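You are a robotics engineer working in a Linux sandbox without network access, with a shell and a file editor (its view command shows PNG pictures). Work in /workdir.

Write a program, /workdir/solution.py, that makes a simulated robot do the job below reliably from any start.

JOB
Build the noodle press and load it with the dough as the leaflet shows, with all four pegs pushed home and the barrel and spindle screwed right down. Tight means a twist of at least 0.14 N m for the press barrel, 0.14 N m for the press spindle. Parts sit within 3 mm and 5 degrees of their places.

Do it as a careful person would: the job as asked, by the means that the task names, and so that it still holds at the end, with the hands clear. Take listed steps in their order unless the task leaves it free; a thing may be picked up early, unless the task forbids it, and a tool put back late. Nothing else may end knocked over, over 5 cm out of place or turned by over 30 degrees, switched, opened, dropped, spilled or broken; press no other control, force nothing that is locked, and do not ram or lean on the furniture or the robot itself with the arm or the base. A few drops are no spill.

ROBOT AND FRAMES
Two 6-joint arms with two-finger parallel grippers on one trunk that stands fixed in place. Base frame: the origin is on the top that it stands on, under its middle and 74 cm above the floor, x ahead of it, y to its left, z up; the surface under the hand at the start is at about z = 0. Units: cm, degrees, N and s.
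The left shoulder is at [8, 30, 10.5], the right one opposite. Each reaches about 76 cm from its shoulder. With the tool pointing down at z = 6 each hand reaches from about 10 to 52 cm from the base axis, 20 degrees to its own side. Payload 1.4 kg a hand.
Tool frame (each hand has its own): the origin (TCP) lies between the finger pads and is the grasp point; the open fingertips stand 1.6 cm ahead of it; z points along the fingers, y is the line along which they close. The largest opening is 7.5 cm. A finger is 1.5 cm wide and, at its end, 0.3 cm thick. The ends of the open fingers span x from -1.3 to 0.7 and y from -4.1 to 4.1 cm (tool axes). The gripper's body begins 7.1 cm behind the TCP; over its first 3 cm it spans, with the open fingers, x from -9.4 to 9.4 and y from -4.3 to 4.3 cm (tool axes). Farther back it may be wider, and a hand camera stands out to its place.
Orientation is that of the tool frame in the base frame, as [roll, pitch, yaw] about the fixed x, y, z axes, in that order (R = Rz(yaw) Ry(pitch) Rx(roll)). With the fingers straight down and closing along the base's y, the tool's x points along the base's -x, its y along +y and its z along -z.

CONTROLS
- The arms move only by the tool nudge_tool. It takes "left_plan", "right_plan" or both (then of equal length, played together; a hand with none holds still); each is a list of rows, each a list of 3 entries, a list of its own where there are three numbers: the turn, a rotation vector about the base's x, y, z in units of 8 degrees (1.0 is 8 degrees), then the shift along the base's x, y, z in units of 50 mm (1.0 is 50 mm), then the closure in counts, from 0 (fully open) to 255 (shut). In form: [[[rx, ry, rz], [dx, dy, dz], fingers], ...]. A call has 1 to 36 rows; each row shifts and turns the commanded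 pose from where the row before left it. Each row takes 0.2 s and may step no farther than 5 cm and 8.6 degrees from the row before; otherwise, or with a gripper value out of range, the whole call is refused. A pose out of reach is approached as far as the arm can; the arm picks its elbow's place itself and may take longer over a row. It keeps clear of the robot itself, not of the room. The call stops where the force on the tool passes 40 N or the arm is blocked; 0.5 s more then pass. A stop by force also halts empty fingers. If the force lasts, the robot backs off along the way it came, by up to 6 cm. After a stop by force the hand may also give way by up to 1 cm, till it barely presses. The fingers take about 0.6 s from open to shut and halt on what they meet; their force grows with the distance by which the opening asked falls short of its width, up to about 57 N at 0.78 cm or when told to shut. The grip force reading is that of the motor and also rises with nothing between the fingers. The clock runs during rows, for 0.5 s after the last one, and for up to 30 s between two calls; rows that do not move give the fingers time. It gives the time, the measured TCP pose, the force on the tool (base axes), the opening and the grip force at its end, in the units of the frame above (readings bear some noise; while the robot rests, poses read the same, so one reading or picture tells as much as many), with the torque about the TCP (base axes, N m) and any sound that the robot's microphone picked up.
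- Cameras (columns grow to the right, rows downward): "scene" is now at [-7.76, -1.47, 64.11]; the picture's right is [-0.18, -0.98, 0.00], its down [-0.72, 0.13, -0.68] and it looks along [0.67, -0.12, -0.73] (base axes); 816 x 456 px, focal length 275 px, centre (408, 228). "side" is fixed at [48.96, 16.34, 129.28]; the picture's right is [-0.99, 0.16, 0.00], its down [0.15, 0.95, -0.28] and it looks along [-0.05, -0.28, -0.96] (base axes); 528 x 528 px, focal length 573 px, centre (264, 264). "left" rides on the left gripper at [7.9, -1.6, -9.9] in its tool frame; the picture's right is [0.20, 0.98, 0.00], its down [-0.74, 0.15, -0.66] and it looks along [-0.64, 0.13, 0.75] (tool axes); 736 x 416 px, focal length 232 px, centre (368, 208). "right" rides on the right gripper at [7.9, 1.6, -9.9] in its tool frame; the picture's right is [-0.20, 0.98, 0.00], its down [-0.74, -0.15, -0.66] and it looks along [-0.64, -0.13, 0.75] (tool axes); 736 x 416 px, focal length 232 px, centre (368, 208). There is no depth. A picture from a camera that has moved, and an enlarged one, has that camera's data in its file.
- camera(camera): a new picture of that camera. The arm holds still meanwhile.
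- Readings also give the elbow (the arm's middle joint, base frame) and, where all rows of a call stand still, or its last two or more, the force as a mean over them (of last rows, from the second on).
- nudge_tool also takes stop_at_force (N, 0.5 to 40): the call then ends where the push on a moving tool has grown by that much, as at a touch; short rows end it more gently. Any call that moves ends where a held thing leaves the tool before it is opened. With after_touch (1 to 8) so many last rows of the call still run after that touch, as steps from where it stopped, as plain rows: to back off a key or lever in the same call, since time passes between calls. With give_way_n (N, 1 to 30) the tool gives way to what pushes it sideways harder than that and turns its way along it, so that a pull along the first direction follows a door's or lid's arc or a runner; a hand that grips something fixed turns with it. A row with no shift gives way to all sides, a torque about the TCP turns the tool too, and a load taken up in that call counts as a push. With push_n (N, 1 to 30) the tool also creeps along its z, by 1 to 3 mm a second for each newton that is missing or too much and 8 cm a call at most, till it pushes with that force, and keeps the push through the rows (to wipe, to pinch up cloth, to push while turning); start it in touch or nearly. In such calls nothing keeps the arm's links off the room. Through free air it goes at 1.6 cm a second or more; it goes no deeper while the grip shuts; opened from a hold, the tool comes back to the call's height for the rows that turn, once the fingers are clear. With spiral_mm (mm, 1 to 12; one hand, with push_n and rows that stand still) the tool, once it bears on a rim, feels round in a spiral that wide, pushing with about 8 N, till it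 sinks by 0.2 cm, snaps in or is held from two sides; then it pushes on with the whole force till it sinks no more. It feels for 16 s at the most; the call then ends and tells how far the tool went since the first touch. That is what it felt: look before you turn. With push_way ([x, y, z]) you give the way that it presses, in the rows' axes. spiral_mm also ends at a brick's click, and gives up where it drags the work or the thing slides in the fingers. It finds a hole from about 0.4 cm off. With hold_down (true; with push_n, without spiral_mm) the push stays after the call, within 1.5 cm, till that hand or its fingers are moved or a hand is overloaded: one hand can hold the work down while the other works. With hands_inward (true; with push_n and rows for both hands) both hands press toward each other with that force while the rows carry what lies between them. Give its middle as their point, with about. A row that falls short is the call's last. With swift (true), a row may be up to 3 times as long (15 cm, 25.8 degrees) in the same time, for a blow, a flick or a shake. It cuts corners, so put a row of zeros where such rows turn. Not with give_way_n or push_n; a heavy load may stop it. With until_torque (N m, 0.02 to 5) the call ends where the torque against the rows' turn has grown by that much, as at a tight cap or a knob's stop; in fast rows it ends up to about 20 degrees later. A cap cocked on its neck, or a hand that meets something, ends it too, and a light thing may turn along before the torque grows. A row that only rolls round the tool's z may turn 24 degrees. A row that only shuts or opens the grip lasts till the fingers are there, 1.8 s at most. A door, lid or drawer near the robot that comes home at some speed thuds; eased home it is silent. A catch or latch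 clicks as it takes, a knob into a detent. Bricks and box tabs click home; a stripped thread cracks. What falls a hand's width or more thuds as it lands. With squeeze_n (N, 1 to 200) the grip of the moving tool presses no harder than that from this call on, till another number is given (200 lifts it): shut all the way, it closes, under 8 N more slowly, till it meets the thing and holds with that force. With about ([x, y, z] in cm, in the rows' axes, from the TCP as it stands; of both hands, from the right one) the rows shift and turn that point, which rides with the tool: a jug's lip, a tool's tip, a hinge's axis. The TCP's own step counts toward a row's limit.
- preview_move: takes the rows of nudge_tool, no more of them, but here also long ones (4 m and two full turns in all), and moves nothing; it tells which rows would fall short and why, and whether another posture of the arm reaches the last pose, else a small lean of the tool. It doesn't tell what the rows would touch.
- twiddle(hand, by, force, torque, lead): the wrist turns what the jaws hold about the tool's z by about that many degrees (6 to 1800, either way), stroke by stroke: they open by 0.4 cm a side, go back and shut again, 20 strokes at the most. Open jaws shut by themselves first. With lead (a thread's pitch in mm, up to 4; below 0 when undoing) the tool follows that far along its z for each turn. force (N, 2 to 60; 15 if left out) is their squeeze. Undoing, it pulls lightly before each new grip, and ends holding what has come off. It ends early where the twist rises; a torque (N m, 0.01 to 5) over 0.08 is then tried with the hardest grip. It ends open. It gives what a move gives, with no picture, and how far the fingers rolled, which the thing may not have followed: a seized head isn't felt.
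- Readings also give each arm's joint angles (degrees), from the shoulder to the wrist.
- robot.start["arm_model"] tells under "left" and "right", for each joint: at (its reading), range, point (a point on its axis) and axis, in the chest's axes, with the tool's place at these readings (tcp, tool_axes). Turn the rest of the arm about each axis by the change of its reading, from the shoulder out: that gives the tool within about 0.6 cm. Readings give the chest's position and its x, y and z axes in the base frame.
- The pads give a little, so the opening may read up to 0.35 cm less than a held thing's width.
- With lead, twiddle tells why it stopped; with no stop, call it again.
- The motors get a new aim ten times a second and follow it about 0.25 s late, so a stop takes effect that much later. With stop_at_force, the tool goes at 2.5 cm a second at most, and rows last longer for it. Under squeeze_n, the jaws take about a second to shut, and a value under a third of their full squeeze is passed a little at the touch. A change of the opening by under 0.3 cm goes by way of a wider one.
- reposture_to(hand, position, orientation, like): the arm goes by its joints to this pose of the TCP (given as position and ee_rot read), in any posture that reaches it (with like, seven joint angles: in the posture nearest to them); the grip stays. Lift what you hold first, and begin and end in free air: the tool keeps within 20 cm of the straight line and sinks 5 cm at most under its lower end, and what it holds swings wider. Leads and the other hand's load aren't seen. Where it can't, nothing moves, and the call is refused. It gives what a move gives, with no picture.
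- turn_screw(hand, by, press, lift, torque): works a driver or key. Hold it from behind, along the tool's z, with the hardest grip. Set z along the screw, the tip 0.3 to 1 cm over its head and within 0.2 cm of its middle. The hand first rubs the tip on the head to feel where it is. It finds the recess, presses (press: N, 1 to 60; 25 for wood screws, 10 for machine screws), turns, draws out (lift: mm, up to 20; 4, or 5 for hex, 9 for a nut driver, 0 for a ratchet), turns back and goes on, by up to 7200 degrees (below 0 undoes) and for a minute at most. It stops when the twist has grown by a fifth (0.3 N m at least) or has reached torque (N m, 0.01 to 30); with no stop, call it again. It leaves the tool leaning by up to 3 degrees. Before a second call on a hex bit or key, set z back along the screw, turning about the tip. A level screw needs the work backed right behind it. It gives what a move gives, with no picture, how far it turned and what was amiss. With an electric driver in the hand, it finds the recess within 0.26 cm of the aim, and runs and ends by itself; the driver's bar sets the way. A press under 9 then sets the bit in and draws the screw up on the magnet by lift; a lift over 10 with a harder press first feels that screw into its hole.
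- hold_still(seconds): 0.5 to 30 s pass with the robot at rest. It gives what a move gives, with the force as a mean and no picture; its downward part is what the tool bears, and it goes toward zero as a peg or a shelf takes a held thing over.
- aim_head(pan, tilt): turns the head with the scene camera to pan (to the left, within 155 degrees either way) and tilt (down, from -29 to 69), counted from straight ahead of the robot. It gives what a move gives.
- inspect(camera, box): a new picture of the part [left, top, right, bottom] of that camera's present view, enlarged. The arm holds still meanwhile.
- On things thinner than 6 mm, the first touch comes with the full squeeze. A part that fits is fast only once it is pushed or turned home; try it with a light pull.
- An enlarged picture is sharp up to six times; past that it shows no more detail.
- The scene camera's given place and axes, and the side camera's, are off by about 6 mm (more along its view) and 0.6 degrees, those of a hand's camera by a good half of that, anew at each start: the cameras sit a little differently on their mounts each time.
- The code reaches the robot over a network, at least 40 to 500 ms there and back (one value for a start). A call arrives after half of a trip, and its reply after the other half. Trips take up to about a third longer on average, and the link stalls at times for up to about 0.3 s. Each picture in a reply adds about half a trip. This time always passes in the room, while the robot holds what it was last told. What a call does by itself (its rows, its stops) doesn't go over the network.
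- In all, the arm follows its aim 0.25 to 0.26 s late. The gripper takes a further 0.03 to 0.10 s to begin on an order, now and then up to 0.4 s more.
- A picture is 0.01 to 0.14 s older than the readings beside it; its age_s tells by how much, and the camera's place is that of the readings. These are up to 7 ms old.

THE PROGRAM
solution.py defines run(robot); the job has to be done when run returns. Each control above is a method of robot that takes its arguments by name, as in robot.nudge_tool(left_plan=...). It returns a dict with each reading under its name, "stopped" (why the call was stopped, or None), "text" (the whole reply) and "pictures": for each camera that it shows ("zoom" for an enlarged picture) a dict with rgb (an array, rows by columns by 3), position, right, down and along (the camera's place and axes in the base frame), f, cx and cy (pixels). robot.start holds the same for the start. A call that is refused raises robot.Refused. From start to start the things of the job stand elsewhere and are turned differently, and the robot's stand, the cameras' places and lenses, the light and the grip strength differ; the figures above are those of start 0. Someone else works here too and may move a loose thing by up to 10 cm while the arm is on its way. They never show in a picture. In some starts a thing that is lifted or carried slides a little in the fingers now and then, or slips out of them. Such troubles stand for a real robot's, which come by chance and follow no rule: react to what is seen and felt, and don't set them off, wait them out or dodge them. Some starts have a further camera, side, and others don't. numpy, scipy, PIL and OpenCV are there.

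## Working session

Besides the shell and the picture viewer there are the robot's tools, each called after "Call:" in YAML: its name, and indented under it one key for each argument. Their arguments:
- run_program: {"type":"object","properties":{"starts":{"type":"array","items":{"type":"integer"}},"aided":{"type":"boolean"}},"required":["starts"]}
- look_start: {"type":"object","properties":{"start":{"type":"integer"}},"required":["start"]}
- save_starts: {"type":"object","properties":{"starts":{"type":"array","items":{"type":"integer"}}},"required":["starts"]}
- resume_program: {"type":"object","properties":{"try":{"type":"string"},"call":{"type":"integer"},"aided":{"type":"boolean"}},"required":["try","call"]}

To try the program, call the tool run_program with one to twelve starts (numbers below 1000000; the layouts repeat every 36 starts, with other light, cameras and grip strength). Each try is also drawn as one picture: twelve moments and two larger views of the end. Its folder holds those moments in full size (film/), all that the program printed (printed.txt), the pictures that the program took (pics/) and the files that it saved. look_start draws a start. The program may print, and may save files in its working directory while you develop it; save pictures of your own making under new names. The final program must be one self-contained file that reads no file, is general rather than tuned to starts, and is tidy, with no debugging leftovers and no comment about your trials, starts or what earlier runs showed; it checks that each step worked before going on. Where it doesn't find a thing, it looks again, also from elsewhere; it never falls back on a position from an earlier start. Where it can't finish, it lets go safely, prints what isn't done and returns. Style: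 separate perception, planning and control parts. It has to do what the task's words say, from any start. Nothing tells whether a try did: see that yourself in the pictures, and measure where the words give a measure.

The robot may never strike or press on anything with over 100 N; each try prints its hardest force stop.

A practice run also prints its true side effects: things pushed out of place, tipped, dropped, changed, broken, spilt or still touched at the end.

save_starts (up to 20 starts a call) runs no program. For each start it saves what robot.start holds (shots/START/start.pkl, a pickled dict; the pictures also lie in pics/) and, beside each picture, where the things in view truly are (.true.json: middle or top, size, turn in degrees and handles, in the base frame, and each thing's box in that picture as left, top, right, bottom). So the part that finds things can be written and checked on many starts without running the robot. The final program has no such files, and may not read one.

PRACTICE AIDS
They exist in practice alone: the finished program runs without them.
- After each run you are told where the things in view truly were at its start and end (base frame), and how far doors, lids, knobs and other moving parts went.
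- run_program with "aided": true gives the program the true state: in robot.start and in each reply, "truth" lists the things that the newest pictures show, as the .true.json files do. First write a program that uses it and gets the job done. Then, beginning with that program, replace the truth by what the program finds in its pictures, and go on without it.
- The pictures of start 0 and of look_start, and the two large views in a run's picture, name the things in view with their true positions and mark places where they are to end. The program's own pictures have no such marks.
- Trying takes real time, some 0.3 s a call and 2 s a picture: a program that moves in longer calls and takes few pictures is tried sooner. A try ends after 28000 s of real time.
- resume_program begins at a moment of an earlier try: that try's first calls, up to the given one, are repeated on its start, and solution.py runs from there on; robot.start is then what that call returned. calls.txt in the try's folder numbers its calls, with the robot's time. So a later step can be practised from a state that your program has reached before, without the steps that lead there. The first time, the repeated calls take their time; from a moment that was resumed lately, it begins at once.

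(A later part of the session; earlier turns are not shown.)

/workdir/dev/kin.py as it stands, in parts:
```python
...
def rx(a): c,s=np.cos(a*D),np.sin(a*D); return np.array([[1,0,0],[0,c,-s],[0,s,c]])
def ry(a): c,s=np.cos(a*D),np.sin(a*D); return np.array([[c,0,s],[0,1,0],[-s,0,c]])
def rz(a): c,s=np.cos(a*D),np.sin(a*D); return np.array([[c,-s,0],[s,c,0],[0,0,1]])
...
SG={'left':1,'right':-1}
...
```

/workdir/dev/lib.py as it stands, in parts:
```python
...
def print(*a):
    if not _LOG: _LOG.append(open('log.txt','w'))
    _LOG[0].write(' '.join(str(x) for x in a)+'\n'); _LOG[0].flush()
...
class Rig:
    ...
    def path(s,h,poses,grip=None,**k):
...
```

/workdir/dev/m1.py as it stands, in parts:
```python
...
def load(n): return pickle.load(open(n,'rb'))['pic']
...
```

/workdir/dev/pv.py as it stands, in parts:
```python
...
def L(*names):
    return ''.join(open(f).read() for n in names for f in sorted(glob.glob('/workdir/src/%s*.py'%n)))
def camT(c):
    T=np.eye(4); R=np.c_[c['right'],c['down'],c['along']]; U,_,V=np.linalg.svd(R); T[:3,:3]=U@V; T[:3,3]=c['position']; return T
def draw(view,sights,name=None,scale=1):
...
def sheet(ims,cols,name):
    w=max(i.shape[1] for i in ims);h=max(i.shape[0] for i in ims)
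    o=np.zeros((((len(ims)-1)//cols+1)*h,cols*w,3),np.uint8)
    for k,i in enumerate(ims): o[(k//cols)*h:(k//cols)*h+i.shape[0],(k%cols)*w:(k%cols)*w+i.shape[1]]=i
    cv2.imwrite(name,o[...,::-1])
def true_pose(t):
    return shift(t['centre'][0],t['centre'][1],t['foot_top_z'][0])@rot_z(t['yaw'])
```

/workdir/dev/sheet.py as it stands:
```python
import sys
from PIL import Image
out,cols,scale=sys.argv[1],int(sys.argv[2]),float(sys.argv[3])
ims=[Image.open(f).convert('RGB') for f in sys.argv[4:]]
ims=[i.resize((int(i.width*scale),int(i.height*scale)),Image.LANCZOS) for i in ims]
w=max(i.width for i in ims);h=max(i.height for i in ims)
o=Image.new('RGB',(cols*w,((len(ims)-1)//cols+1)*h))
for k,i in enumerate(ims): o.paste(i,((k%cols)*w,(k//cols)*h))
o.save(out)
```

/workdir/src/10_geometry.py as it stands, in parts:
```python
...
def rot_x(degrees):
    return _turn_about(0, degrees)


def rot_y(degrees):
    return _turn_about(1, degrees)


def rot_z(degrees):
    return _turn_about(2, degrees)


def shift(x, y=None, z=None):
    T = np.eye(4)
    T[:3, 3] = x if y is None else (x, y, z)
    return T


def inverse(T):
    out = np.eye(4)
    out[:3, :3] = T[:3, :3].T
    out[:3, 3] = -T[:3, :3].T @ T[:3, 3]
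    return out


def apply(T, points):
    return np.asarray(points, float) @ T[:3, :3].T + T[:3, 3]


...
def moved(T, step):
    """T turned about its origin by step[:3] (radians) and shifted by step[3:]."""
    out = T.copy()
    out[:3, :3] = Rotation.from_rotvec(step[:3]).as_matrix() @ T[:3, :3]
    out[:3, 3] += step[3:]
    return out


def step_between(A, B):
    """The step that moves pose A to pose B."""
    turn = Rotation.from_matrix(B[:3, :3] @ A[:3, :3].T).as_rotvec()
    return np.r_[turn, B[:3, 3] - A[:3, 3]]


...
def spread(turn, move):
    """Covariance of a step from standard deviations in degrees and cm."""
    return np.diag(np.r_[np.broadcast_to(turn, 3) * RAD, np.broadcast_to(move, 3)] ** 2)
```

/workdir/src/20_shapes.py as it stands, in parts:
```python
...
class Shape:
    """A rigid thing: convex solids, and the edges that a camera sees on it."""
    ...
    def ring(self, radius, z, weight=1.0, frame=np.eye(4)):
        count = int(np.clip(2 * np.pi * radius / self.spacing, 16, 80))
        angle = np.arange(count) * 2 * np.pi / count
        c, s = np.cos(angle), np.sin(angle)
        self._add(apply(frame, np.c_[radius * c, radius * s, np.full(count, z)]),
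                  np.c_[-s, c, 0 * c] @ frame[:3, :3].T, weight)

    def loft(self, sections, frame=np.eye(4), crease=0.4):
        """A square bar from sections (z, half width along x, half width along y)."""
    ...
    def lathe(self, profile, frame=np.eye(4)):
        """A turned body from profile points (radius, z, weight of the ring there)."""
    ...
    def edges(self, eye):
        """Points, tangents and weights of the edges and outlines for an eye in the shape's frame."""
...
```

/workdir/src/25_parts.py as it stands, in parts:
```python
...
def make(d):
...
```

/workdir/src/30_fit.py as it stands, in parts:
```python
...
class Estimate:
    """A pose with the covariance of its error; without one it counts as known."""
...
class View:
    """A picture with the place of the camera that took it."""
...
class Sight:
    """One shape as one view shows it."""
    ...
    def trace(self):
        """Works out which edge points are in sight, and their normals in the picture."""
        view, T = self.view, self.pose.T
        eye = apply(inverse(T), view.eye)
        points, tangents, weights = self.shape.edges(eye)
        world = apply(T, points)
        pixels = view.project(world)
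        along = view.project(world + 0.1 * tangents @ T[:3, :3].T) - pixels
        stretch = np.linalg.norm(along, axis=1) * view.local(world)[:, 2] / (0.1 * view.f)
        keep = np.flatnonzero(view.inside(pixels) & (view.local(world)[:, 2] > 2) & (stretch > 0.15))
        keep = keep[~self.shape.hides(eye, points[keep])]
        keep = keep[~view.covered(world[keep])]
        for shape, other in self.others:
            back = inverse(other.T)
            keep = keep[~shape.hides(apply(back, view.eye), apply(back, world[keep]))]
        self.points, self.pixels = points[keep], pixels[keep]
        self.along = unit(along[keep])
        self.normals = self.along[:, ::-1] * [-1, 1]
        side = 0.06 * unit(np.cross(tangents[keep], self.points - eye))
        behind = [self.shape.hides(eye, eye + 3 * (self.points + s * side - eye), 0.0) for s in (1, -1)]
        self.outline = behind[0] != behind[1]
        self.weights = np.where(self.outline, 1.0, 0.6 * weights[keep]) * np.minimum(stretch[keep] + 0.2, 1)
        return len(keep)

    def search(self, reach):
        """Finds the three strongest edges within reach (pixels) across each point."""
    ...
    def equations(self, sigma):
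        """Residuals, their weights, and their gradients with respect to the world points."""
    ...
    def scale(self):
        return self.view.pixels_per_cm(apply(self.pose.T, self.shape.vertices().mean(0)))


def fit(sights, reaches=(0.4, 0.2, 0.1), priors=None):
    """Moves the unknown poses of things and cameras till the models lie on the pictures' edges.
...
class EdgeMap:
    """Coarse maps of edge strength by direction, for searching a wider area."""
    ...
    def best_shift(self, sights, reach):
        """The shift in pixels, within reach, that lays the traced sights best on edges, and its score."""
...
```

View /workdir/pics/a.png

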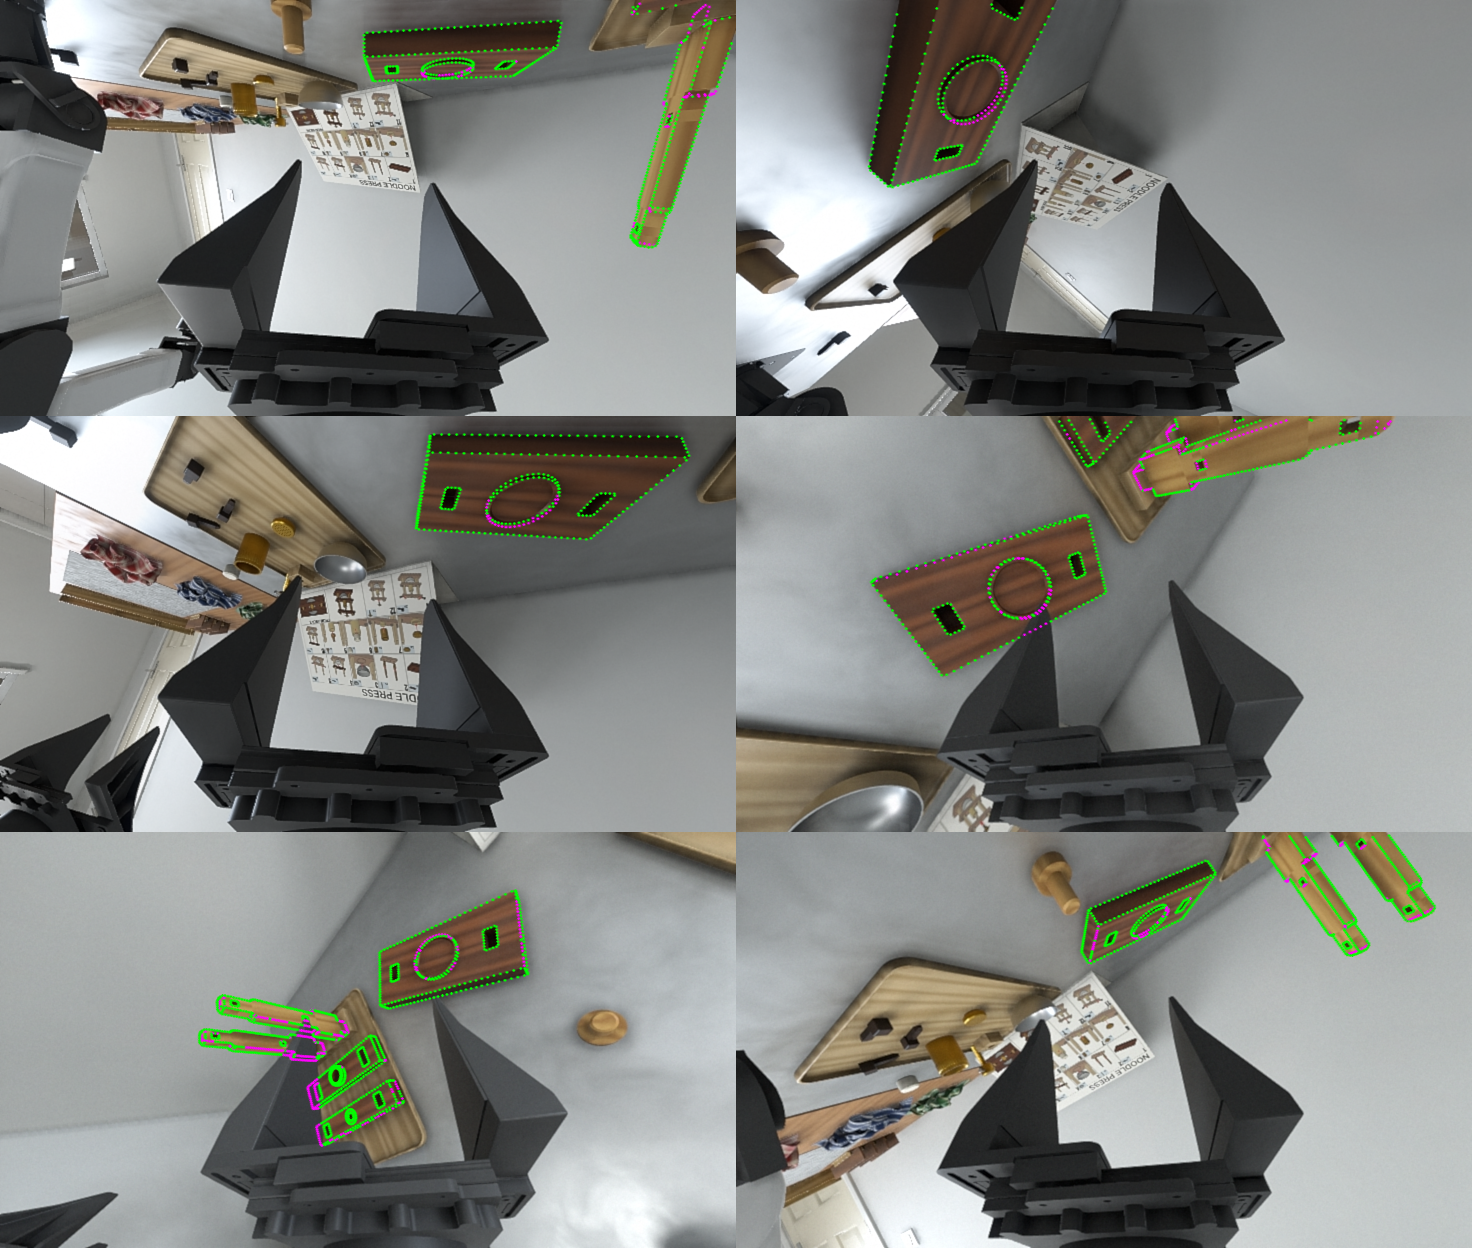

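```bash
cd /workdir; cat > dev/f3.py <<'EOF'
exec(open('/workdir/dev/pv.py').read()); exec(L('10'))
sys.path.insert(0,'/workdir/dev'); import kin
np.set_printoptions(precision=2,suppress=True,linewidth=220)
OUT=pickle.load(open('/workdir/dev/armdata.pkl','rb'))
def axes(h,q):
    s=kin.SG[h]; R=kin.rz(-s*q[0]); A=[np.array([0,0,-s])]; P=[np.array([6,30*s,10.5])]
    p=P[0]+R@[2,0,0]; A.append(R[:,1]); P.append(p)
    R=R@kin.ry(q[1]); p=p+R@[0,0,26.4]; A.append(R[:,1]); P.append(p)
    R=R@kin.ry(q[2]); p=p+R@[-6,0,24.5]; A.append(R[:,1]); P.append(p)
    R=R@kin.ry(q[3]); p=p+R@[0,0,7.4]; A.append(-s*R[:,0]); P.append(p)
    R=R@kin.rx(-s*(q[4]-90)); A.append(-s*R[:,2]); P.append(p)
    R=R@kin.rz(-s*q[5])
    return np.array(A),np.array(P),p+R@kin.TCP,R
def grav(h,q):
    A,P,p,R=axes(h,q)
    M=[(1,(P[1]+P[2])/2,1.3),(2,(P[2]+P[3])/2,1.0),(3,(P[3]+P[4])/2,.45),(4,P[4],.4),(5,p-R[:,2]*9,.65)]
    return np.array([sum(A[j]@np.cross(c-P[j],[0,0,-9.81*m])/100 for k,c,m in M if k>=j) for j in range(6)])
for key,rows in OUT.items():
    st,h=key; prev=None; data=[]
    for r in rows:
        q=r['q']; dirn=np.sign(q-prev) if prev is not None else np.zeros(6); prev=q
        e=step_between(r['c0'],r['T'])
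        if r['ql']<.62: continue
        A,P,p,R=axes(h,q); c=r['c0'][:3,3]; C=r['c0'][:3,:3]
        J=np.r_[A.T,np.cross(A,c-P).T]*RAD
        Jm=np.zeros((6,6)); Jm[:3,:3]=C*RAD; Jm[3:,3:]=C
        Jb=np.eye(6); Jb[:3,:3]*=RAD; d=c-P[0]; Jb[3:,:3]=np.cross(np.eye(3),d).T*RAD
        g=grav(h,q)
        W=np.linalg.cholesky(np.linalg.inv(r['cov']*2+spread(.08,.04))).T
        data.append(dict(e=e,J=J,Jm=Jm,Jb=Jb,g=g,dirn=dirn,W=W,q=q))
    print(key,len(data))
    for name,f,sig in [('off',lambda d:np.c_[d['J'],d['Jm']],[2]*6+[.4]*3+[.3]*3),
        ('off+sag',lambda d:np.c_[d['J'],d['Jm'],(d['J']*d['g'])[:,1:]],[2]*6+[.4]*3+[.3]*3+[.3,.3,1,1,1]),
        ('off+sag+sgn',lambda d:np.c_[d['J'],d['Jm'],(d['J']*d['g'])[:,1:],(d['J']*np.tanh(d['g']/.05))[:,1:]],[2]*6+[.4]*3+[.3]*3+[.3,.3,1,1,1]+[.5]*5),
        ('off+sag+dir',lambda d:np.c_[d['J'],d['Jm'],(d['J']*d['g'])[:,1:],d['J']*d['dirn']],[2]*6+[.4]*3+[.3]*3+[.3,.3,1,1,1]+[.5]*6),
        ('off+sag+base',lambda d:np.c_[d['J'],d['Jm'],(d['J']*d['g'])[:,1:],d['Jb']],[2]*6+[.4]*3+[.3]*3+[.3,.3,1,1,1]+[.5]*6),
        ('off+sag+gain',lambda d:np.c_[d['J'],d['Jm'],(d['J']*d['g'])[:,1:],d['J']*(d['q']-[40,0,100,50,90,0])/100],[2]*6+[.4]*3+[.3]*3+[.3,.3,1,1,1]+[1]*6)]:
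        X=np.concatenate([d['W']@f(d) for d in data]); y=np.concatenate([d['W']@d['e'] for d in data])
        x=np.linalg.solve(X.T@X+np.diag(1/np.array(sig)**2),X.T@y)
        res=np.array([d['e']-f(d)@x for d in data])
        print('  %-13s chi %.2f rot %.2f pos %.3f'%(name,np.sqrt(np.mean((y-X@x)**2)),np.sqrt(np.mean(res[:,:3]**2))/RAD,np.sqrt(np.mean(res[:,3:]**2))),x[:6],x[12:], x[6:12] if name=='off+sag' else '')
EOF
python dev/f3.py
```

```text
(12, 'left') 20
  off           chi 1.92 rot 0.33 pos 0.160 [ 0.13  0.29 -0.13  0.24  0.06 -0.8 ] [] 
  off+sag       chi 1.86 rot 0.31 pos 0.158 [ 0.14  0.28 -0.51  0.3   0.08 -0.81] [ 0.01  0.04  0.19 -0.06  0.35] [-0.53  0.48  0.61 -0.13  0.05  0.13]
  off+sag+sgn   chi 1.84 rot 0.30 pos 0.157 [ 0.13  0.22 -0.63  0.27  0.05 -0.81] [ 0.01  0.09  0.05  0.17  0.98  0.01 -0.04  0.06 -0.07 -0.12] 
  off+sag+dir   chi 1.74 rot 0.29 pos 0.153 [ 0.14  0.48 -0.48  0.28  0.11 -0.83] [-0.02  0.04  0.15  0.13  0.27 -0.09  0.11 -0.01 -0.03  0.09  0.04] 
  off+sag+base  chi 0.86 rot 0.15 pos 0.090 [ 0.08  0.59 -0.05 -0.01 -0.14 -0.52] [ 0.04  0.04  0.33  0.88  0.26 -0.04 -1.26 -0.    0.02 -0.05 -0.05] 
  off+sag+gain  chi 1.73 rot 0.29 pos 0.148 [ 0.1  -0.13 -0.24  0.34  0.03 -0.83] [ 0.06  0.    0.23  0.79  1.08  0.85 -0.33  0.07 -0.07  0.9   0.14] 
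(12, 'right') 19
  off           chi 3.66 rot 0.49 pos 0.366 [ 0.25 -0.25  1.17 -2.55 -0.27  2.94] [] 
  off+sag       chi 3.19 rot 0.45 pos 0.334 [ 0.21 -0.41  6.1  -3.06 -0.34  2.89] [ 0.06 -0.9   0.75 -1.06  0.89] [-1.06  0.13  0.25 -0.06  0.13 -1.04]
  off+sag+sgn   chi 3.13 rot 0.43 pos 0.332 [ 0.22 -0.39  5.66 -3.06 -0.32  2.86] [ 0.07 -0.86  0.79 -1.17 -1.43 -0.2   0.35 -0.12  0.06  0.41] 
  off+sag+dir   chi 3.10 rot 0.45 pos 0.320 [ 0.24 -0.58  6.23 -3.24 -0.28  2.92] [ 0.08 -0.91  0.92 -1.03  0.72 -0.03 -0.24 -0.19  0.01 -0.06  0.01] 
  off+sag+base  chi 0.84 rot 0.10 pos 0.069 [-0.32  0.58 -0.02 -2.   -0.64  2.86] [ 0.04 -0.04  0.32  0.26  0.13  0.09 -1.13 -0.02 -0.94 -0.2  -0.26] 
  off+sag+gain  chi 3.06 rot 0.46 pos 0.325 [ 0.18 -0.92  5.74 -3.12 -0.37  2.84] [ 0.08 -0.76  0.68 -1.    0.83  0.51 -0.7  -0.58 -0.02  0.18 -0.07] 
(14, 'left') 19
  off           chi 6.65 rot 0.66 pos 0.520 [-1.2   1.92 -1.57  3.83  0.48 -0.73] [] 
  off+sag       chi 6.37 rot 0.62 pos 0.512 [-1.27  2.7  -1.94  3.73  0.53 -0.83] [-0.1  -0.01  0.84 -0.06  0.01] [ 0.22  0.1   0.16 -0.09 -0.36  0.18]
  off+sag+sgn   chi 6.34 rot 0.62 pos 0.509 [-1.25  2.47 -1.79  3.67  0.55 -0.83] [-0.09 -0.01  0.81 -0.01  2.31  0.15 -0.11  0.05  0.   -0.39] 
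  off+sag+dir   chi 6.33 rot 0.62 pos 0.515 [-1.25  2.74 -1.55  3.69  0.59 -0.82] [-0.1  -0.08  0.97 -0.3  -0.05 -0.1   0.07  0.06  0.05 -0.07  0.08] 
  off+sag+base  chi 5.70 rot 0.56 pos 0.493 [-0.45  2.02 -0.94  4.15  0.06  0.45] [-0.04 -0.13  0.71  0.21  0.05  0.38 -0.87  0.03  1.01  0.09 -0.37] 
  off+sag+gain  chi 6.20 rot 0.64 pos 0.509 [-1.14  2.74 -1.05  3.43  0.69 -1.  ] [-0.08 -0.17  1.46 -1.91  0.62 -0.87  1.13  1.73  1.9  -1.65  0.31] 
(14, 'right') 20
  off           chi 2.37 rot 0.19 pos 0.169 [-0.45  0.39  0.06  1.07 -0.07 -1.75] [] 
  off+sag       chi 1.96 rot 0.20 pos 0.148 [-0.44  0.3  -0.7   1.   -0.05 -1.72] [ 0.02  0.12  0.5   0.3  -0.23] [ 0.32  0.3   0.29  0.04 -0.13  0.12]
  off+sag+sgn   chi 1.92 rot 0.19 pos 0.147 [-0.43  0.2  -0.73  0.99 -0.02 -1.72] [ 0.01  0.14  0.48  0.05  0.    0.16 -0.05  0.02  0.08 -0.04] 
  off+sag+dir   chi 1.69 rot 0.19 pos 0.143 [-0.44  0.42 -0.63  0.99 -0.04 -1.64] [ 0.    0.1   0.48  0.36 -0.19 -0.17  0.04  0.01 -0.01  0.03 -0.04] 
  off+sag+base  chi 0.97 rot 0.13 pos 0.063 [-0.33 -0.34 -0.23  1.56 -0.18 -1.43] [ 0.06  0.07  0.45  0.51  0.02 -0.14 -0.52 -0.02  0.5   0.27 -0.47] 
  off+sag+gain  chi 1.75 rot 0.19 pos 0.131 [-0.43  1.42 -1.72  0.7  -0.07 -1.74] [-0.17  0.31  0.61  0.36 -0.49 -0.44  2.63  0.72  1.13  0.11 -0.05] 
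(18, 'left') 19
  off           chi 2.52 rot 0.31 pos 0.245 [ 1.23 -0.92  1.09 -2.31  2.11  3.68] [] 
  off+sag       chi 1.97 rot 0.31 pos 0.179 [ 1.46 -1.85  1.52 -2.39  2.43  3.86] [ 0.12 -0.02 -0.04  0.04 -0.93] [ 0.49 -0.3  -0.29 -0.06  0.27 -1.01]
  off+sag+sgn   chi 1.96 rot 0.31 pos 0.180 [ 1.45 -1.74  1.31 -2.34  2.41  3.85] [ 0.12  0.    0.04  0.24 -0.83 -0.11  0.08 -0.08 -0.07 -0.01] 
  off+sag+dir   chi 1.78 rot 0.29 pos 0.168 [ 1.45 -1.93  1.67 -2.46  2.5   3.91] [ 0.15 -0.04 -0.04  0.03 -1.35 -0.12 -0.13 -0.07 -0.03 -0.01 -0.15] 
  off+sag+base  chi 0.92 rot 0.16 pos 0.093 [ 0.79 -0.06  0.1  -2.78  2.25  3.2 ] [ 0.04  0.11  0.25  0.61 -0.1  -0.19 -0.52 -0.05 -0.84  0.04  0.31] 
  off+sag+gain  chi 1.87 rot 0.30 pos 0.177 [ 1.46 -2.35  2.2  -2.29  2.4   3.88] [ 0.2  -0.16  0.03  0.29 -1.4   0.56 -0.76  0.25 -0.06  0.22 -0.27] 
(18, 'right') 20
  off           chi 1.64 rot 0.25 pos 0.164 [0.02 0.26 0.18 0.8  1.31 1.91] [] 
  off+sag       chi 1.30 rot 0.22 pos 0.153 [-0.04 -0.35  0.34  0.56  1.24  1.86] [ 0.07 -0.    0.56  0.25  0.02] [-0.23  0.04  0.07  0.06 -0.12 -0.25]
  off+sag+sgn   chi 1.28 rot 0.21 pos 0.153 [-0.02 -0.29  0.09  0.56  1.25  1.91] [ 0.07  0.04  0.39  0.22  0.42 -0.02  0.01  0.14  0.01 -0.03] 
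  off+sag+dir   chi 1.13 rot 0.21 pos 0.156 [ 0.01 -0.28  0.32  0.53  1.25  1.89] [ 0.08 -0.02  0.64  0.41  0.1  -0.05 -0.    0.05  0.03  0.09 -0.03] 
  off+sag+base  chi 0.89 rot 0.17 pos 0.120 [ 0.14 -0.14  0.45  0.71  0.92  2.23] [ 0.08  0.    0.45  1.18 -0.1   0.17 -0.87  0.01  0.29  0.02 -0.28] 
  off+sag+gain  chi 1.21 rot 0.21 pos 0.150 [-0.02 -0.47  0.13  0.39  1.26  1.89] [ 0.1   0.03  0.76  0.94 -0.13  0.29  0.21  0.62  0.83  0.59 -0.06] 
(5, 'left') 20
  off           chi 2.30 rot 0.48 pos 0.269 [-0.78  0.32 -0.17  0.93 -1.01 -0.1 ] [] 
  off+sag       chi 2.08 rot 0.47 pos 0.265 [-0.74  0.4  -1.24  0.98 -0.97 -0.  ] [-0.03  0.18  0.2  -0.1   0.84] [-0.27 -0.07 -0.2   0.28 -0.36 -0.02]
  off+sag+sgn   chi 1.90 rot 0.46 pos 0.259 [-0.69  0.33 -1.33  0.84 -0.94  0.05] [-0.03  0.23 -0.23 -0.24  1.44  0.06 -0.08  0.37  0.02 -0.06] 
  off+sag+dir   chi 2.02 rot 0.48 pos 0.267 [-0.71  0.51 -0.92  1.02 -0.95  0.01] [-0.03  0.1   0.25  0.33  0.59 -0.07  0.07  0.13  0.01  0.08 -0.06] 
  off+sag+base  chi 0.78 rot 0.29 pos 0.172 [-0.34  0.26  0.53  0.61 -1.28  0.56] [ 0.03 -0.01  0.38  0.47  0.29  0.33 -1.22  0.02  0.41  0.12 -0.12] 
  off+sag+gain  chi 1.89 rot 0.47 pos 0.259 [-0.73  0.72 -0.73  0.78 -1.02 -0.  ] [-0.05  0.04  0.53  1.77  0.63  0.02  0.99  1.    0.53  1.47 -0.01] 
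(5, 'right') 20
  off           chi 2.39 rot 0.38 pos 0.265 [-0.57  0.05  0.65 -0.76 -2.02 -3.49] [] 
  off+sag       chi 2.13 rot 0.36 pos 0.245 [-0.56 -0.75  0.83 -1.08 -2.03 -3.41] [ 0.11 -0.    0.53  0.52 -0.81] [ 0.33  0.08 -0.15  0.14  0.1   0.04]
  off+sag+sgn   chi 2.12 rot 0.35 pos 0.245 [-0.55 -0.65  0.9  -1.07 -2.03 -3.4 ] [ 0.1  -0.02  0.57  0.17 -0.94 -0.1   0.06 -0.05  0.13  0.03] 
  off+sag+dir   chi 2.08 rot 0.35 pos 0.241 [-0.53 -0.84  0.96 -1.08 -2.02 -3.4 ] [ 0.13 -0.03  0.54  0.66 -0.89 -0.02 -0.08  0.01 -0.    0.04 -0.07] 
  off+sag+base  chi 1.05 rot 0.13 pos 0.084 [-0.63  0.41 -0.63 -0.41 -2.19 -3.07] [ 0.05  0.1   0.23  0.44 -0.09 -0.14 -1.02 -0.04 -0.22 -0.07 -0.33] 
  off+sag+gain  chi 1.86 rot 0.33 pos 0.222 [-0.62 -1.76  1.52 -0.99 -1.92 -3.33] [ 0.27 -0.13  0.61  0.85  0.51  1.01 -1.52  0.52  0.22  0.75  0.28] 
```

```bash
cd /workdir; python - <<'EOF'
import cv2,numpy as np
def ld(n,g=1.0,box=None,s=1):
    im=cv2.imread('runs/008_start14/%s.png'%n)
    if box: im=im[box[1]:box[3],box[0]:box[2]]
    im=cv2.resize(im,None,fx=s,fy=s,interpolation=cv2.INTER_CUBIC)
    return (255*(im/255.)**g).astype(np.uint8)[::-1,::-1]
ims=[ld('pegtop',.55,(200,70,550,290),2),ld('pegside',.55,(160,110,510,330),2),ld('dough',.55,(0,0,175,290),1.5),ld('spindle',.8,(220,60,450,370),1.4)]
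o=np.zeros((880,1400,3),np.uint8)
for i,(x,y) in zip(ims,[(0,0),(700,0),(0,440),(400,440)]): o[y:y+i.shape[0],x:x+i.shape[1]]=i
i=ld('die',.8,(260,90,550,290),2); o[440:840,780:1360]=i
cv2.imwrite('pics/a.png',o)
EOF
```

```text
(no output)
```

View /workdir/pics/a.png

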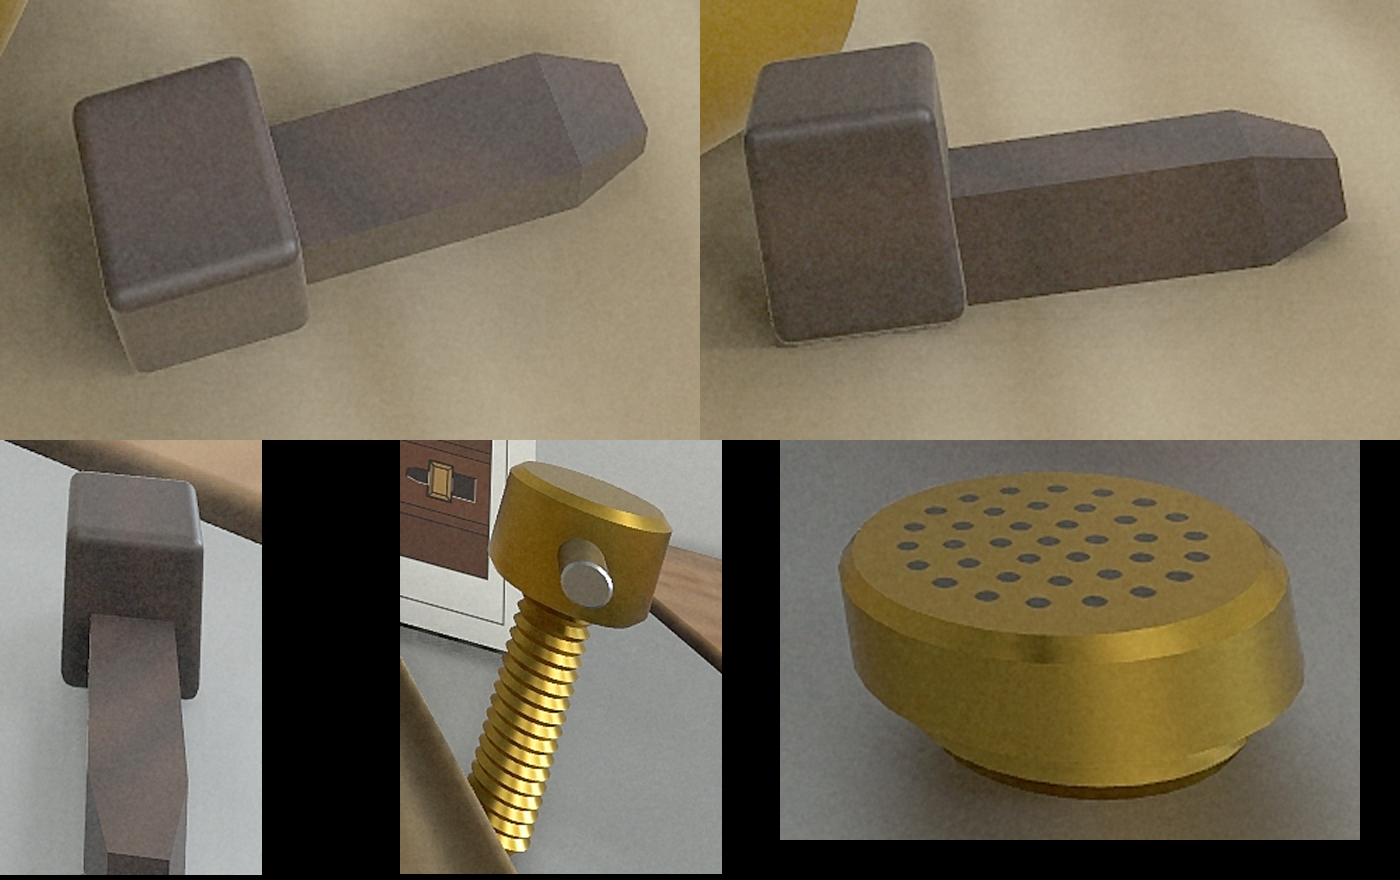

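```bash
cd /workdir; python - <<'EOF'
s=open('src/30_fit.py').read()
s=s.replace("        self.points, self.pixels = points[keep], pixels[keep]\n","        self.kept, self.points, self.pixels = keep, points[keep], pixels[keep]\n")
open('src/30_fit.py','w').write(s)
EOF
cat > dev/pfit.py <<'EOF'
def pfit(items,maker,dims,free,reaches,sd=.2):
    "items: (view,name,estimate). fits poses, cameras and the free dims"
    d=dict(dims); unk=[]
    for v,n,e in items:
        for x in (e,v.camera):
            if x.cov is not None and x not in unk: unk.append(x)
    slot={x:slice(6*k,6*k+6) for k,x in enumerate(unk)}; N=6*len(unk); exp={x:x.T.copy() for x in unk}
    for reach in reaches:
      for rep in range(3):
        S=maker(d); S2=[maker({**d,f:d[f]+1e-5}) for f in free]
        ss=[Sight(v,S[n],e) for v,n,e in items]
        H=np.zeros((N+len(free),)*2); g=np.zeros(N+len(free))
        for x in unk: K=np.linalg.inv(x.cov); H[slot[x],slot[x]]=K; g[slot[x]]=K@step_between(exp[x],x.T)
        for k,f in enumerate(free): H[N+k,N+k]=1/sd**2; g[N+k]=(d[f]-dims[f])/sd**2
        for s,(v,n,e) in zip(ss,items):
            if not s.trace(): continue
            span=max(reach*s.scale(),2.5); s.search(span)
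            world,res,w,slope=s.equations(.5*span); J=np.zeros((len(world),len(g)))
            for x,sg in ((e,1),(v.camera,-1)):
                if x in slot: J[:,slot[x]]=sg*np.c_[np.cross(world-x.T[:3,3],slope),slope]
            eye=apply(inverse(e.T),v.eye); P0=S[n].edges(eye)[0]
            for k,f in enumerate(free):
                P1=S2[k][n].edges(eye)[0]
                if len(P1)==len(P0): J[:,N+k]=np.sum(slope*(((P1-P0)[s.kept]/1e-5)@e.T[:3,:3].T),1)
            w=w/(1+(.03*s.scale())**2); H+=J.T@(J*w[:,None]); g+=J.T@(w*res)
        st=-np.linalg.solve(H,g)
        for x in unk: x.T=moved(x.T,st[slot[x]])
        for k,f in enumerate(free): d[f]+=st[N+k]
    sg=np.sqrt(np.diag(np.linalg.inv(H)))[N:]
    print(' '.join('%s=%.3f(%.0f)'%(f,d[f],s*1000) for f,s in zip(free,sg)))
    return d,ss
EOF
cat > dev/f4.py <<'EOF'
exec(open('/workdir/dev/pv.py').read()); exec(L('10','20','25','30')); exec(open('/workdir/dev/pfit.py').read())
np.set_printoptions(precision=2,suppress=True,linewidth=200)
D0=dict(pl_h=1.501,pl_c=.2,pl_r=.9,pl_c2=.2, di_sr=1.55,di_sh=.45,di_c=.17,di_sc=.2,
 do_c=.41,do_ch=.41, ba_r=2.3,ba_i=2.12,ba_k0=4.4, bo_r0=3.0,bo_h1=2.4,bo_r1=4.7,bo_i=4.85,
 sp_h=5.71,sp_c=.2,sp_r=.7,sp_bz=6.7,sp_br=.41, pg_h=1.21,pg_w=.501,pg_t=.501,pg_tl=.61,pg_tw=.25,pg_r=.03)
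def mk(d):
    S={}
    S['plunger']=Shape(.2).lathe([(1.9-d['pl_c'],0,.3),(1.9,d['pl_c'],.6),(1.9,d['pl_h'],1),(d['pl_r'],d['pl_h'],.5),(d['pl_r'],4.8-d['pl_c2'],.5),(d['pl_r']-d['pl_c2'],4.8,.5)])
    S['die']=Shape(.2).lathe([(d['di_sr']-d['di_sc'],0,.5),(d['di_sr'],d['di_sc'],.5),(d['di_sr'],d['di_sh'],0),(1.95,d['di_sh'],1),(1.95,1.5-d['di_c'],.7),(1.95-d['di_c'],1.5,.7)])
    S['dough']=Shape(.2).lathe([(1.8-d['do_c'],0,.3),(1.8,d['do_ch'],.6),(1.8,2.8-d['do_ch'],.7),(1.8-d['do_c'],2.8,.7)])
    s=Shape(.2).lathe([(d['ba_r'],0,1),(d['ba_r'],d['ba_k0'],0),(2.4,d['ba_k0'],.3),(2.4,6.2,1)]); s.ring(d['ba_i'],6.2,1.5); S['barrel']=s
    s=Shape(.3).lathe([(d['bo_r0'],0,1),(d['bo_r1'],d['bo_h1'],.3),(5,4.4,1.5)]); s.ring(d['bo_i'],4.4,1); S['bowl']=s
    s=Shape(.2).lathe([(d['sp_r'],0,1),(d['sp_r'],d['sp_h'],0),(1.5,d['sp_h'],1),(1.5,7.7-d['sp_c'],.6),(1.5-d['sp_c'],7.7,.6)])
    for k in (-1,1): s.lathe([(d['sp_br'],1.45,.5),(d['sp_br'],3,1)],shift(0,0,d['sp_bz'])@rot_y(90*k))
    S['spindle']=s
    r=d['pg_r']; s=Shape(.15).loft([(r,d['pg_h']/2-r,.8-r),(1.8-r,d['pg_h']/2-r,.8-r)],shift(-2.4+d['pg_h']/2,0,0))
    s.loft([(-2.4+d['pg_h'],d['pg_t'],d['pg_w']),(2.4-d['pg_tl'],d['pg_t'],d['pg_w']),(2.4,d['pg_tw'],d['pg_tw'])],shift(0,0,d['pg_t'])@rot_y(90)); S['peg']=s
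    return S
if __name__=='__main__':
  ims=[]
  for name,files,pre in [('plunger',['plunger'],'pl'),('die',['die'],'di'),('dough',['dough'],'do'),('barrel',['barrel'],'ba'),('bowl',['bowl'],'bo'),('spindle',['spindle'],'sp'),('peg',['pegtop','pegside'],'pg')]:
    tr=pickle.load(open('/workdir/runs/007_start14/start.pkl','rb'))['truth']; t=[t for t in tr if t['name'].endswith(name)][0]; items=[]
    for f in files:
        P=pickle.load(open('/workdir/runs/008_start14/%s.pkl'%f,'rb'))['pic']; best=None
        for yaw in ([0,180] if name=='peg' else [0]):
            v=View(P,Estimate(camT(P))); e=Estimate(true_pose(t)@rot_z(yaw),spread(3,1.5)); s=Sight(v,mk(D0)[name],e); s.trace()
            sh,sc=EdgeMap(v,5).best_shift([s],110); e.T[:3,3]+=v.camera.T[:3,:2]@sh/s.scale()
            q=fit([s],(.5,.4,.3,.2))[0]; e.cov=spread(3,1.5)
            if best is None or q>best[0]: best=(q,v,e,yaw)
        print(name,best[0],best[3]); items.append((best[1],name,best[2]))
    d,ss=pfit(items,mk,D0,[k for k in D0 if k.startswith(pre)],(.25,.15,.1,.06))
    ims+=[cv2.resize(draw(s.view,[s])[::-1,::-1][:,100:640],None,fx=.75,fy=.75,interpolation=cv2.INTER_AREA) for s in ss]
  sheet(ims,4,'/workdir/pics/a.png')
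EOF
python dev/f4.py
```

```text
plunger 0.7906363680859625 0
pl_h=1.384(18) pl_c=0.175(24) pl_r=1.005(7) pl_c2=0.204(18)
die 0.8589416434907685 0
di_sr=1.575(39) di_sh=0.539(14) di_c=0.149(9) di_sc=0.199(33)
dough 0.8570844206606545 0
do_c=0.322(12) do_ch=0.284(9)
barrel 0.7753784722447878 0
ba_r=2.415(7) ba_i=2.153(14) ba_k0=4.400(200)
bowl 0.788592886106341 0
bo_r0=2.952(19) bo_h1=2.243(30) bo_r1=4.730(20) bo_i=4.999(12)
spindle 0.8090801065467266 0
sp_h=5.515(19) sp_c=0.198(16) sp_r=0.647(6) sp_bz=6.633(27) sp_br=0.395(9)
peg 0.765111612160425 0
peg 0.7178174383539728 0
pg_h=1.341(12) pg_w=0.474(6) pg_t=0.472(5) pg_tl=0.681(19) pg_tw=0.267(12) pg_r=0.020(6)
```

View /workdir/pics/a.png

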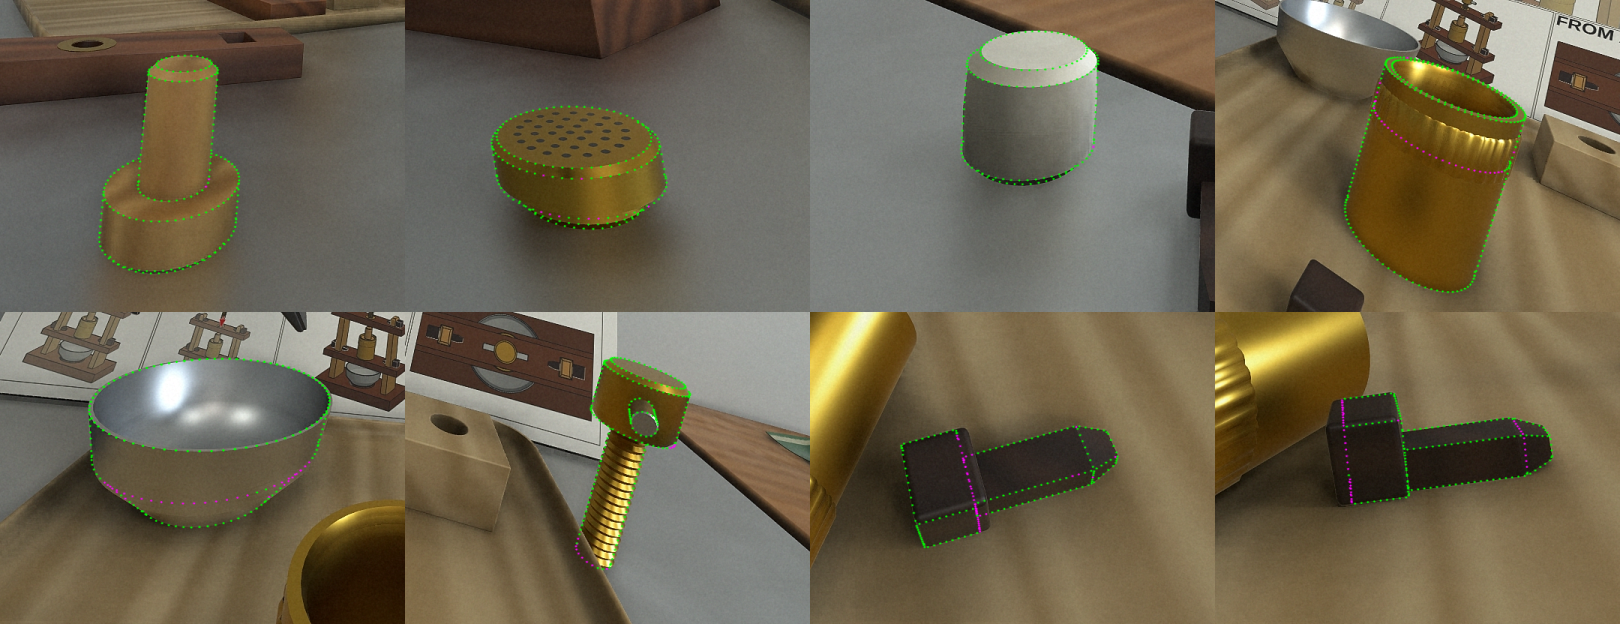

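```bash
cd /workdir; sed -i 's/pg_h=1.21/pg_h=1.52/; s/pg_tl=.61/pg_tl=.65/' dev/f4.py; python dev/f4.py | tail -3; cp pics/a.png pics/b.png
cat > dev/f5.py <<'EOF'
exec(open('/workdir/dev/pv.py').read()); exec(L('10','20','25','30')); exec(open('/workdir/dev/pfit.py').read())
np.set_printoptions(precision=2,suppress=True,linewidth=200)
D={k:v+.0013 for k,v in DIM.items()}; D['p_s1']=8.25; S=make(D); items=[]
for st in (12,14,18,5):
    d='/workdir/runs/007_start%d/'%st; tr=pickle.load(open(d+'start.pkl','rb'))['truth']
    pics={n:pickle.load(open(d+'sc_%s.pkl'%n,'rb'))['pic'] for n in S}
    cam=Estimate(camT(pics['base']),spread(.6,.6)); c0=cam.T.copy()
    V={n:View(p,cam) for n,p in pics.items()}; sights=[];E=[]
    for t in tr:
        n=t['name'].split()[-1]
        if n in S:
            e=Estimate(true_pose(t),spread([.01,.01,.3],[.03,.03,.01 if n!='post' else .03])); E.append((n,e)); sights.append(Sight(V[n],S[n],e)); items.append((V[n],n,e))
    s=sights[0]; s.trace(); sh,sc=EdgeMap(s.view,3).best_shift([s],50)
    cam.T=cam.T@rot_y(-sh[0]/s.view.f/RAD)@rot_x(sh[1]/s.view.f/RAD)
    fit(sights,(.8,.4,.2,.1),{cam:c0}); cam.cov=cam.cov*9
    if st==14:
        ps=[pickle.load(open('/workdir/runs/008_start14/%s.pkl'%f,'rb'))['pic'] for f in ('post','post4','post13','post22')]
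        c=Estimate(camT(ps[0]),spread(2,1)); vs=[View(p,c) for p in ps]; posts=[e for n,e in E if n=='post']
        ss=[Sight(vs[0],S['post'],e) for e in posts]; [s.trace() for s in ss]; sh,sc=EdgeMap(vs[0],3).best_shift(ss,40)
        c.T=c.T@rot_y(-sh[0]/vs[0].f/RAD)@rot_x(sh[1]/vs[0].f/RAD); print(fit(ss,(.6,.4,.2,.1))); c.cov*=9
        near=min(posts,key=lambda e:e.T[1,3]); items+=[(v,'post',near) for v in vs[1:]]; show=vs[1:]
        P=pickle.load(open('/workdir/runs/008_start14/bed.pkl','rb'))['pic']; c=Estimate(camT(P),spread(2,1)); v=View(P,c); e=[e for n,e in E if n=='bed'][0]
        s=Sight(v,S['bed'],e); s.trace(); sh,sc=EdgeMap(v,4).best_shift([s],60); c.T=c.T@rot_y(-sh[0]/v.f/RAD)@rot_x(sh[1]/v.f/RAD); print(fit([s],(.8,.6,.4,.2,.1))); c.cov*=9
        items.append((v,'bed',e)); show.append(v)
d,ss=pfit(items,make,D,[k for k in D if k not in('p_ten','p_tenw')],(.3,.2,.1,.07))
sheet([draw(v,ss)[::-1,::-1] for v in show],2,'/workdir/pics/a.png')
EOF
python dev/f5.py
```

```text
peg 0.8302444736203868 0
peg 0.8377842929457117 0
pg_h=1.618(9) pg_w=0.469(6) pg_t=0.453(5) pg_tl=0.690(18) pg_tw=0.266(11) pg_r=0.038(5)
[0.5416396947388249, 0.7095904718428178]
[0.3998315909069748]
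base_h=2.723(12) mort_x=0.857(7) mort_y=1.560(10) pitch=8.014(5) ring_o=3.500(14) ring_i=3.201(200) ring_h=3.158(37) bed_h=1.728(9) bslot_x=0.862(7) bslot_y=1.887(10) col_o=1.950(5) col_i=1.595(7) col_h=2.550(10) mslot_x=0.859(8) mslot_y=1.270(10) nut_o=1.394(8) nut_i=0.753(10) p_low=2.775(5) p_s1=8.114(12) p_mid=1.806(3) p_s2=20.729(14) p_c2=0.523(28) p_s2w=1.495(20) p_top=1.209(5) p_ct=0.479(15) p_tw=0.919(16) p_tt=0.511(10) p_hw=0.542(7) p_h1=9.877(16) p_h2=22.670(14) p_hh=1.103(14) p_t=0.796(3)
```

View /workdir/pics/a.png

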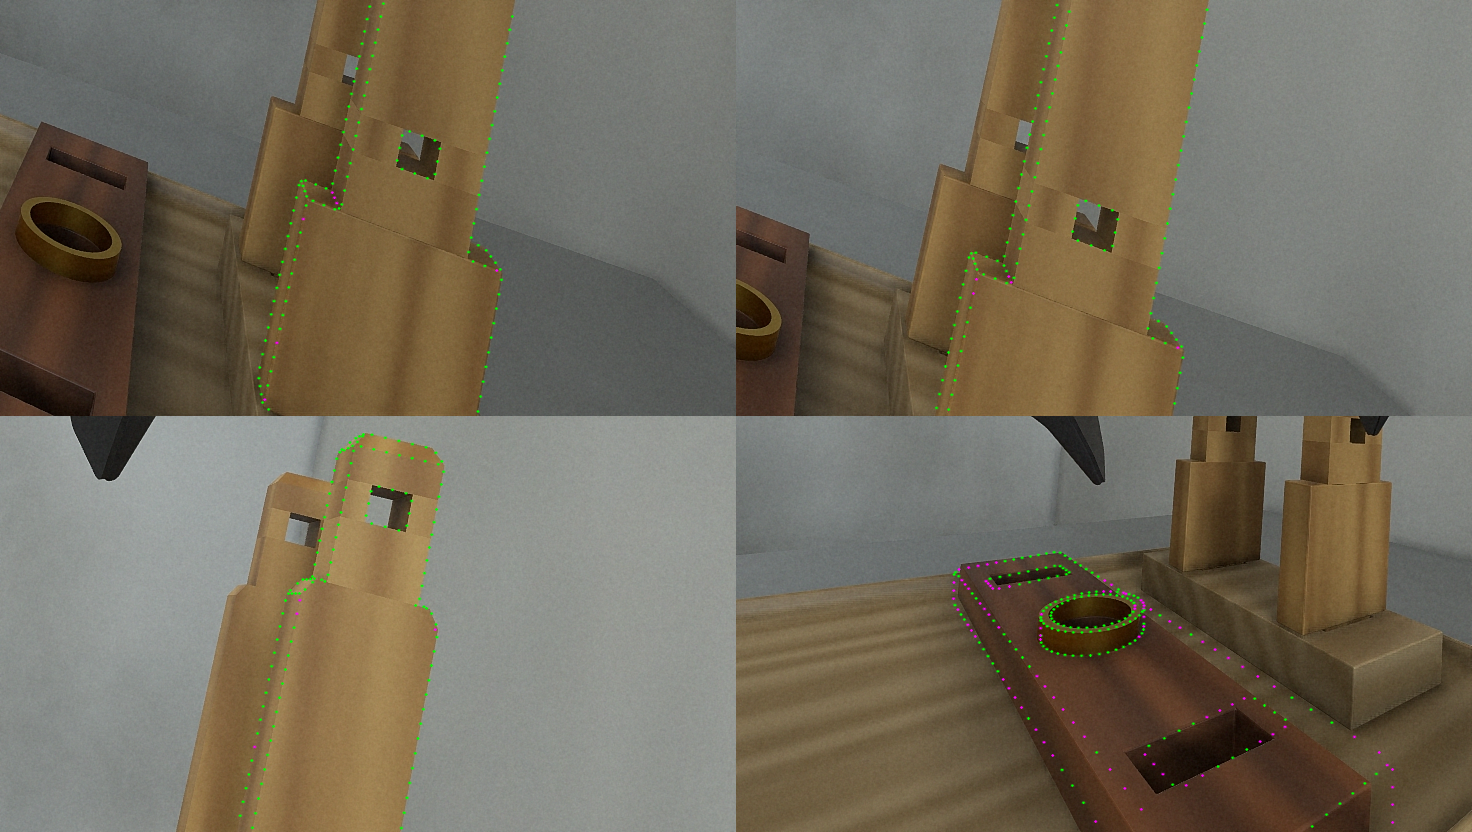

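```bash
cd /workdir; python - <<'EOF'
import cv2,numpy as np
def ld(n,g=.6):
    im=cv2.imread('runs/007_start%s.png'%n)
    return (255*(im/255.)**g).astype(np.uint8)
o=np.vstack([np.hstack([ld('12/left_fing128'),ld('12/left_fing255')]),np.hstack([ld('14/right_fing128'),ld('14/right_fingw255')])])
cv2.imwrite('pics/a.png',o)
EOF
python dev/sheet.py pics/b.png 2 0.8 runs/008_start14/g{y,x,xx,z}0.png
```

```text
(no output)
```

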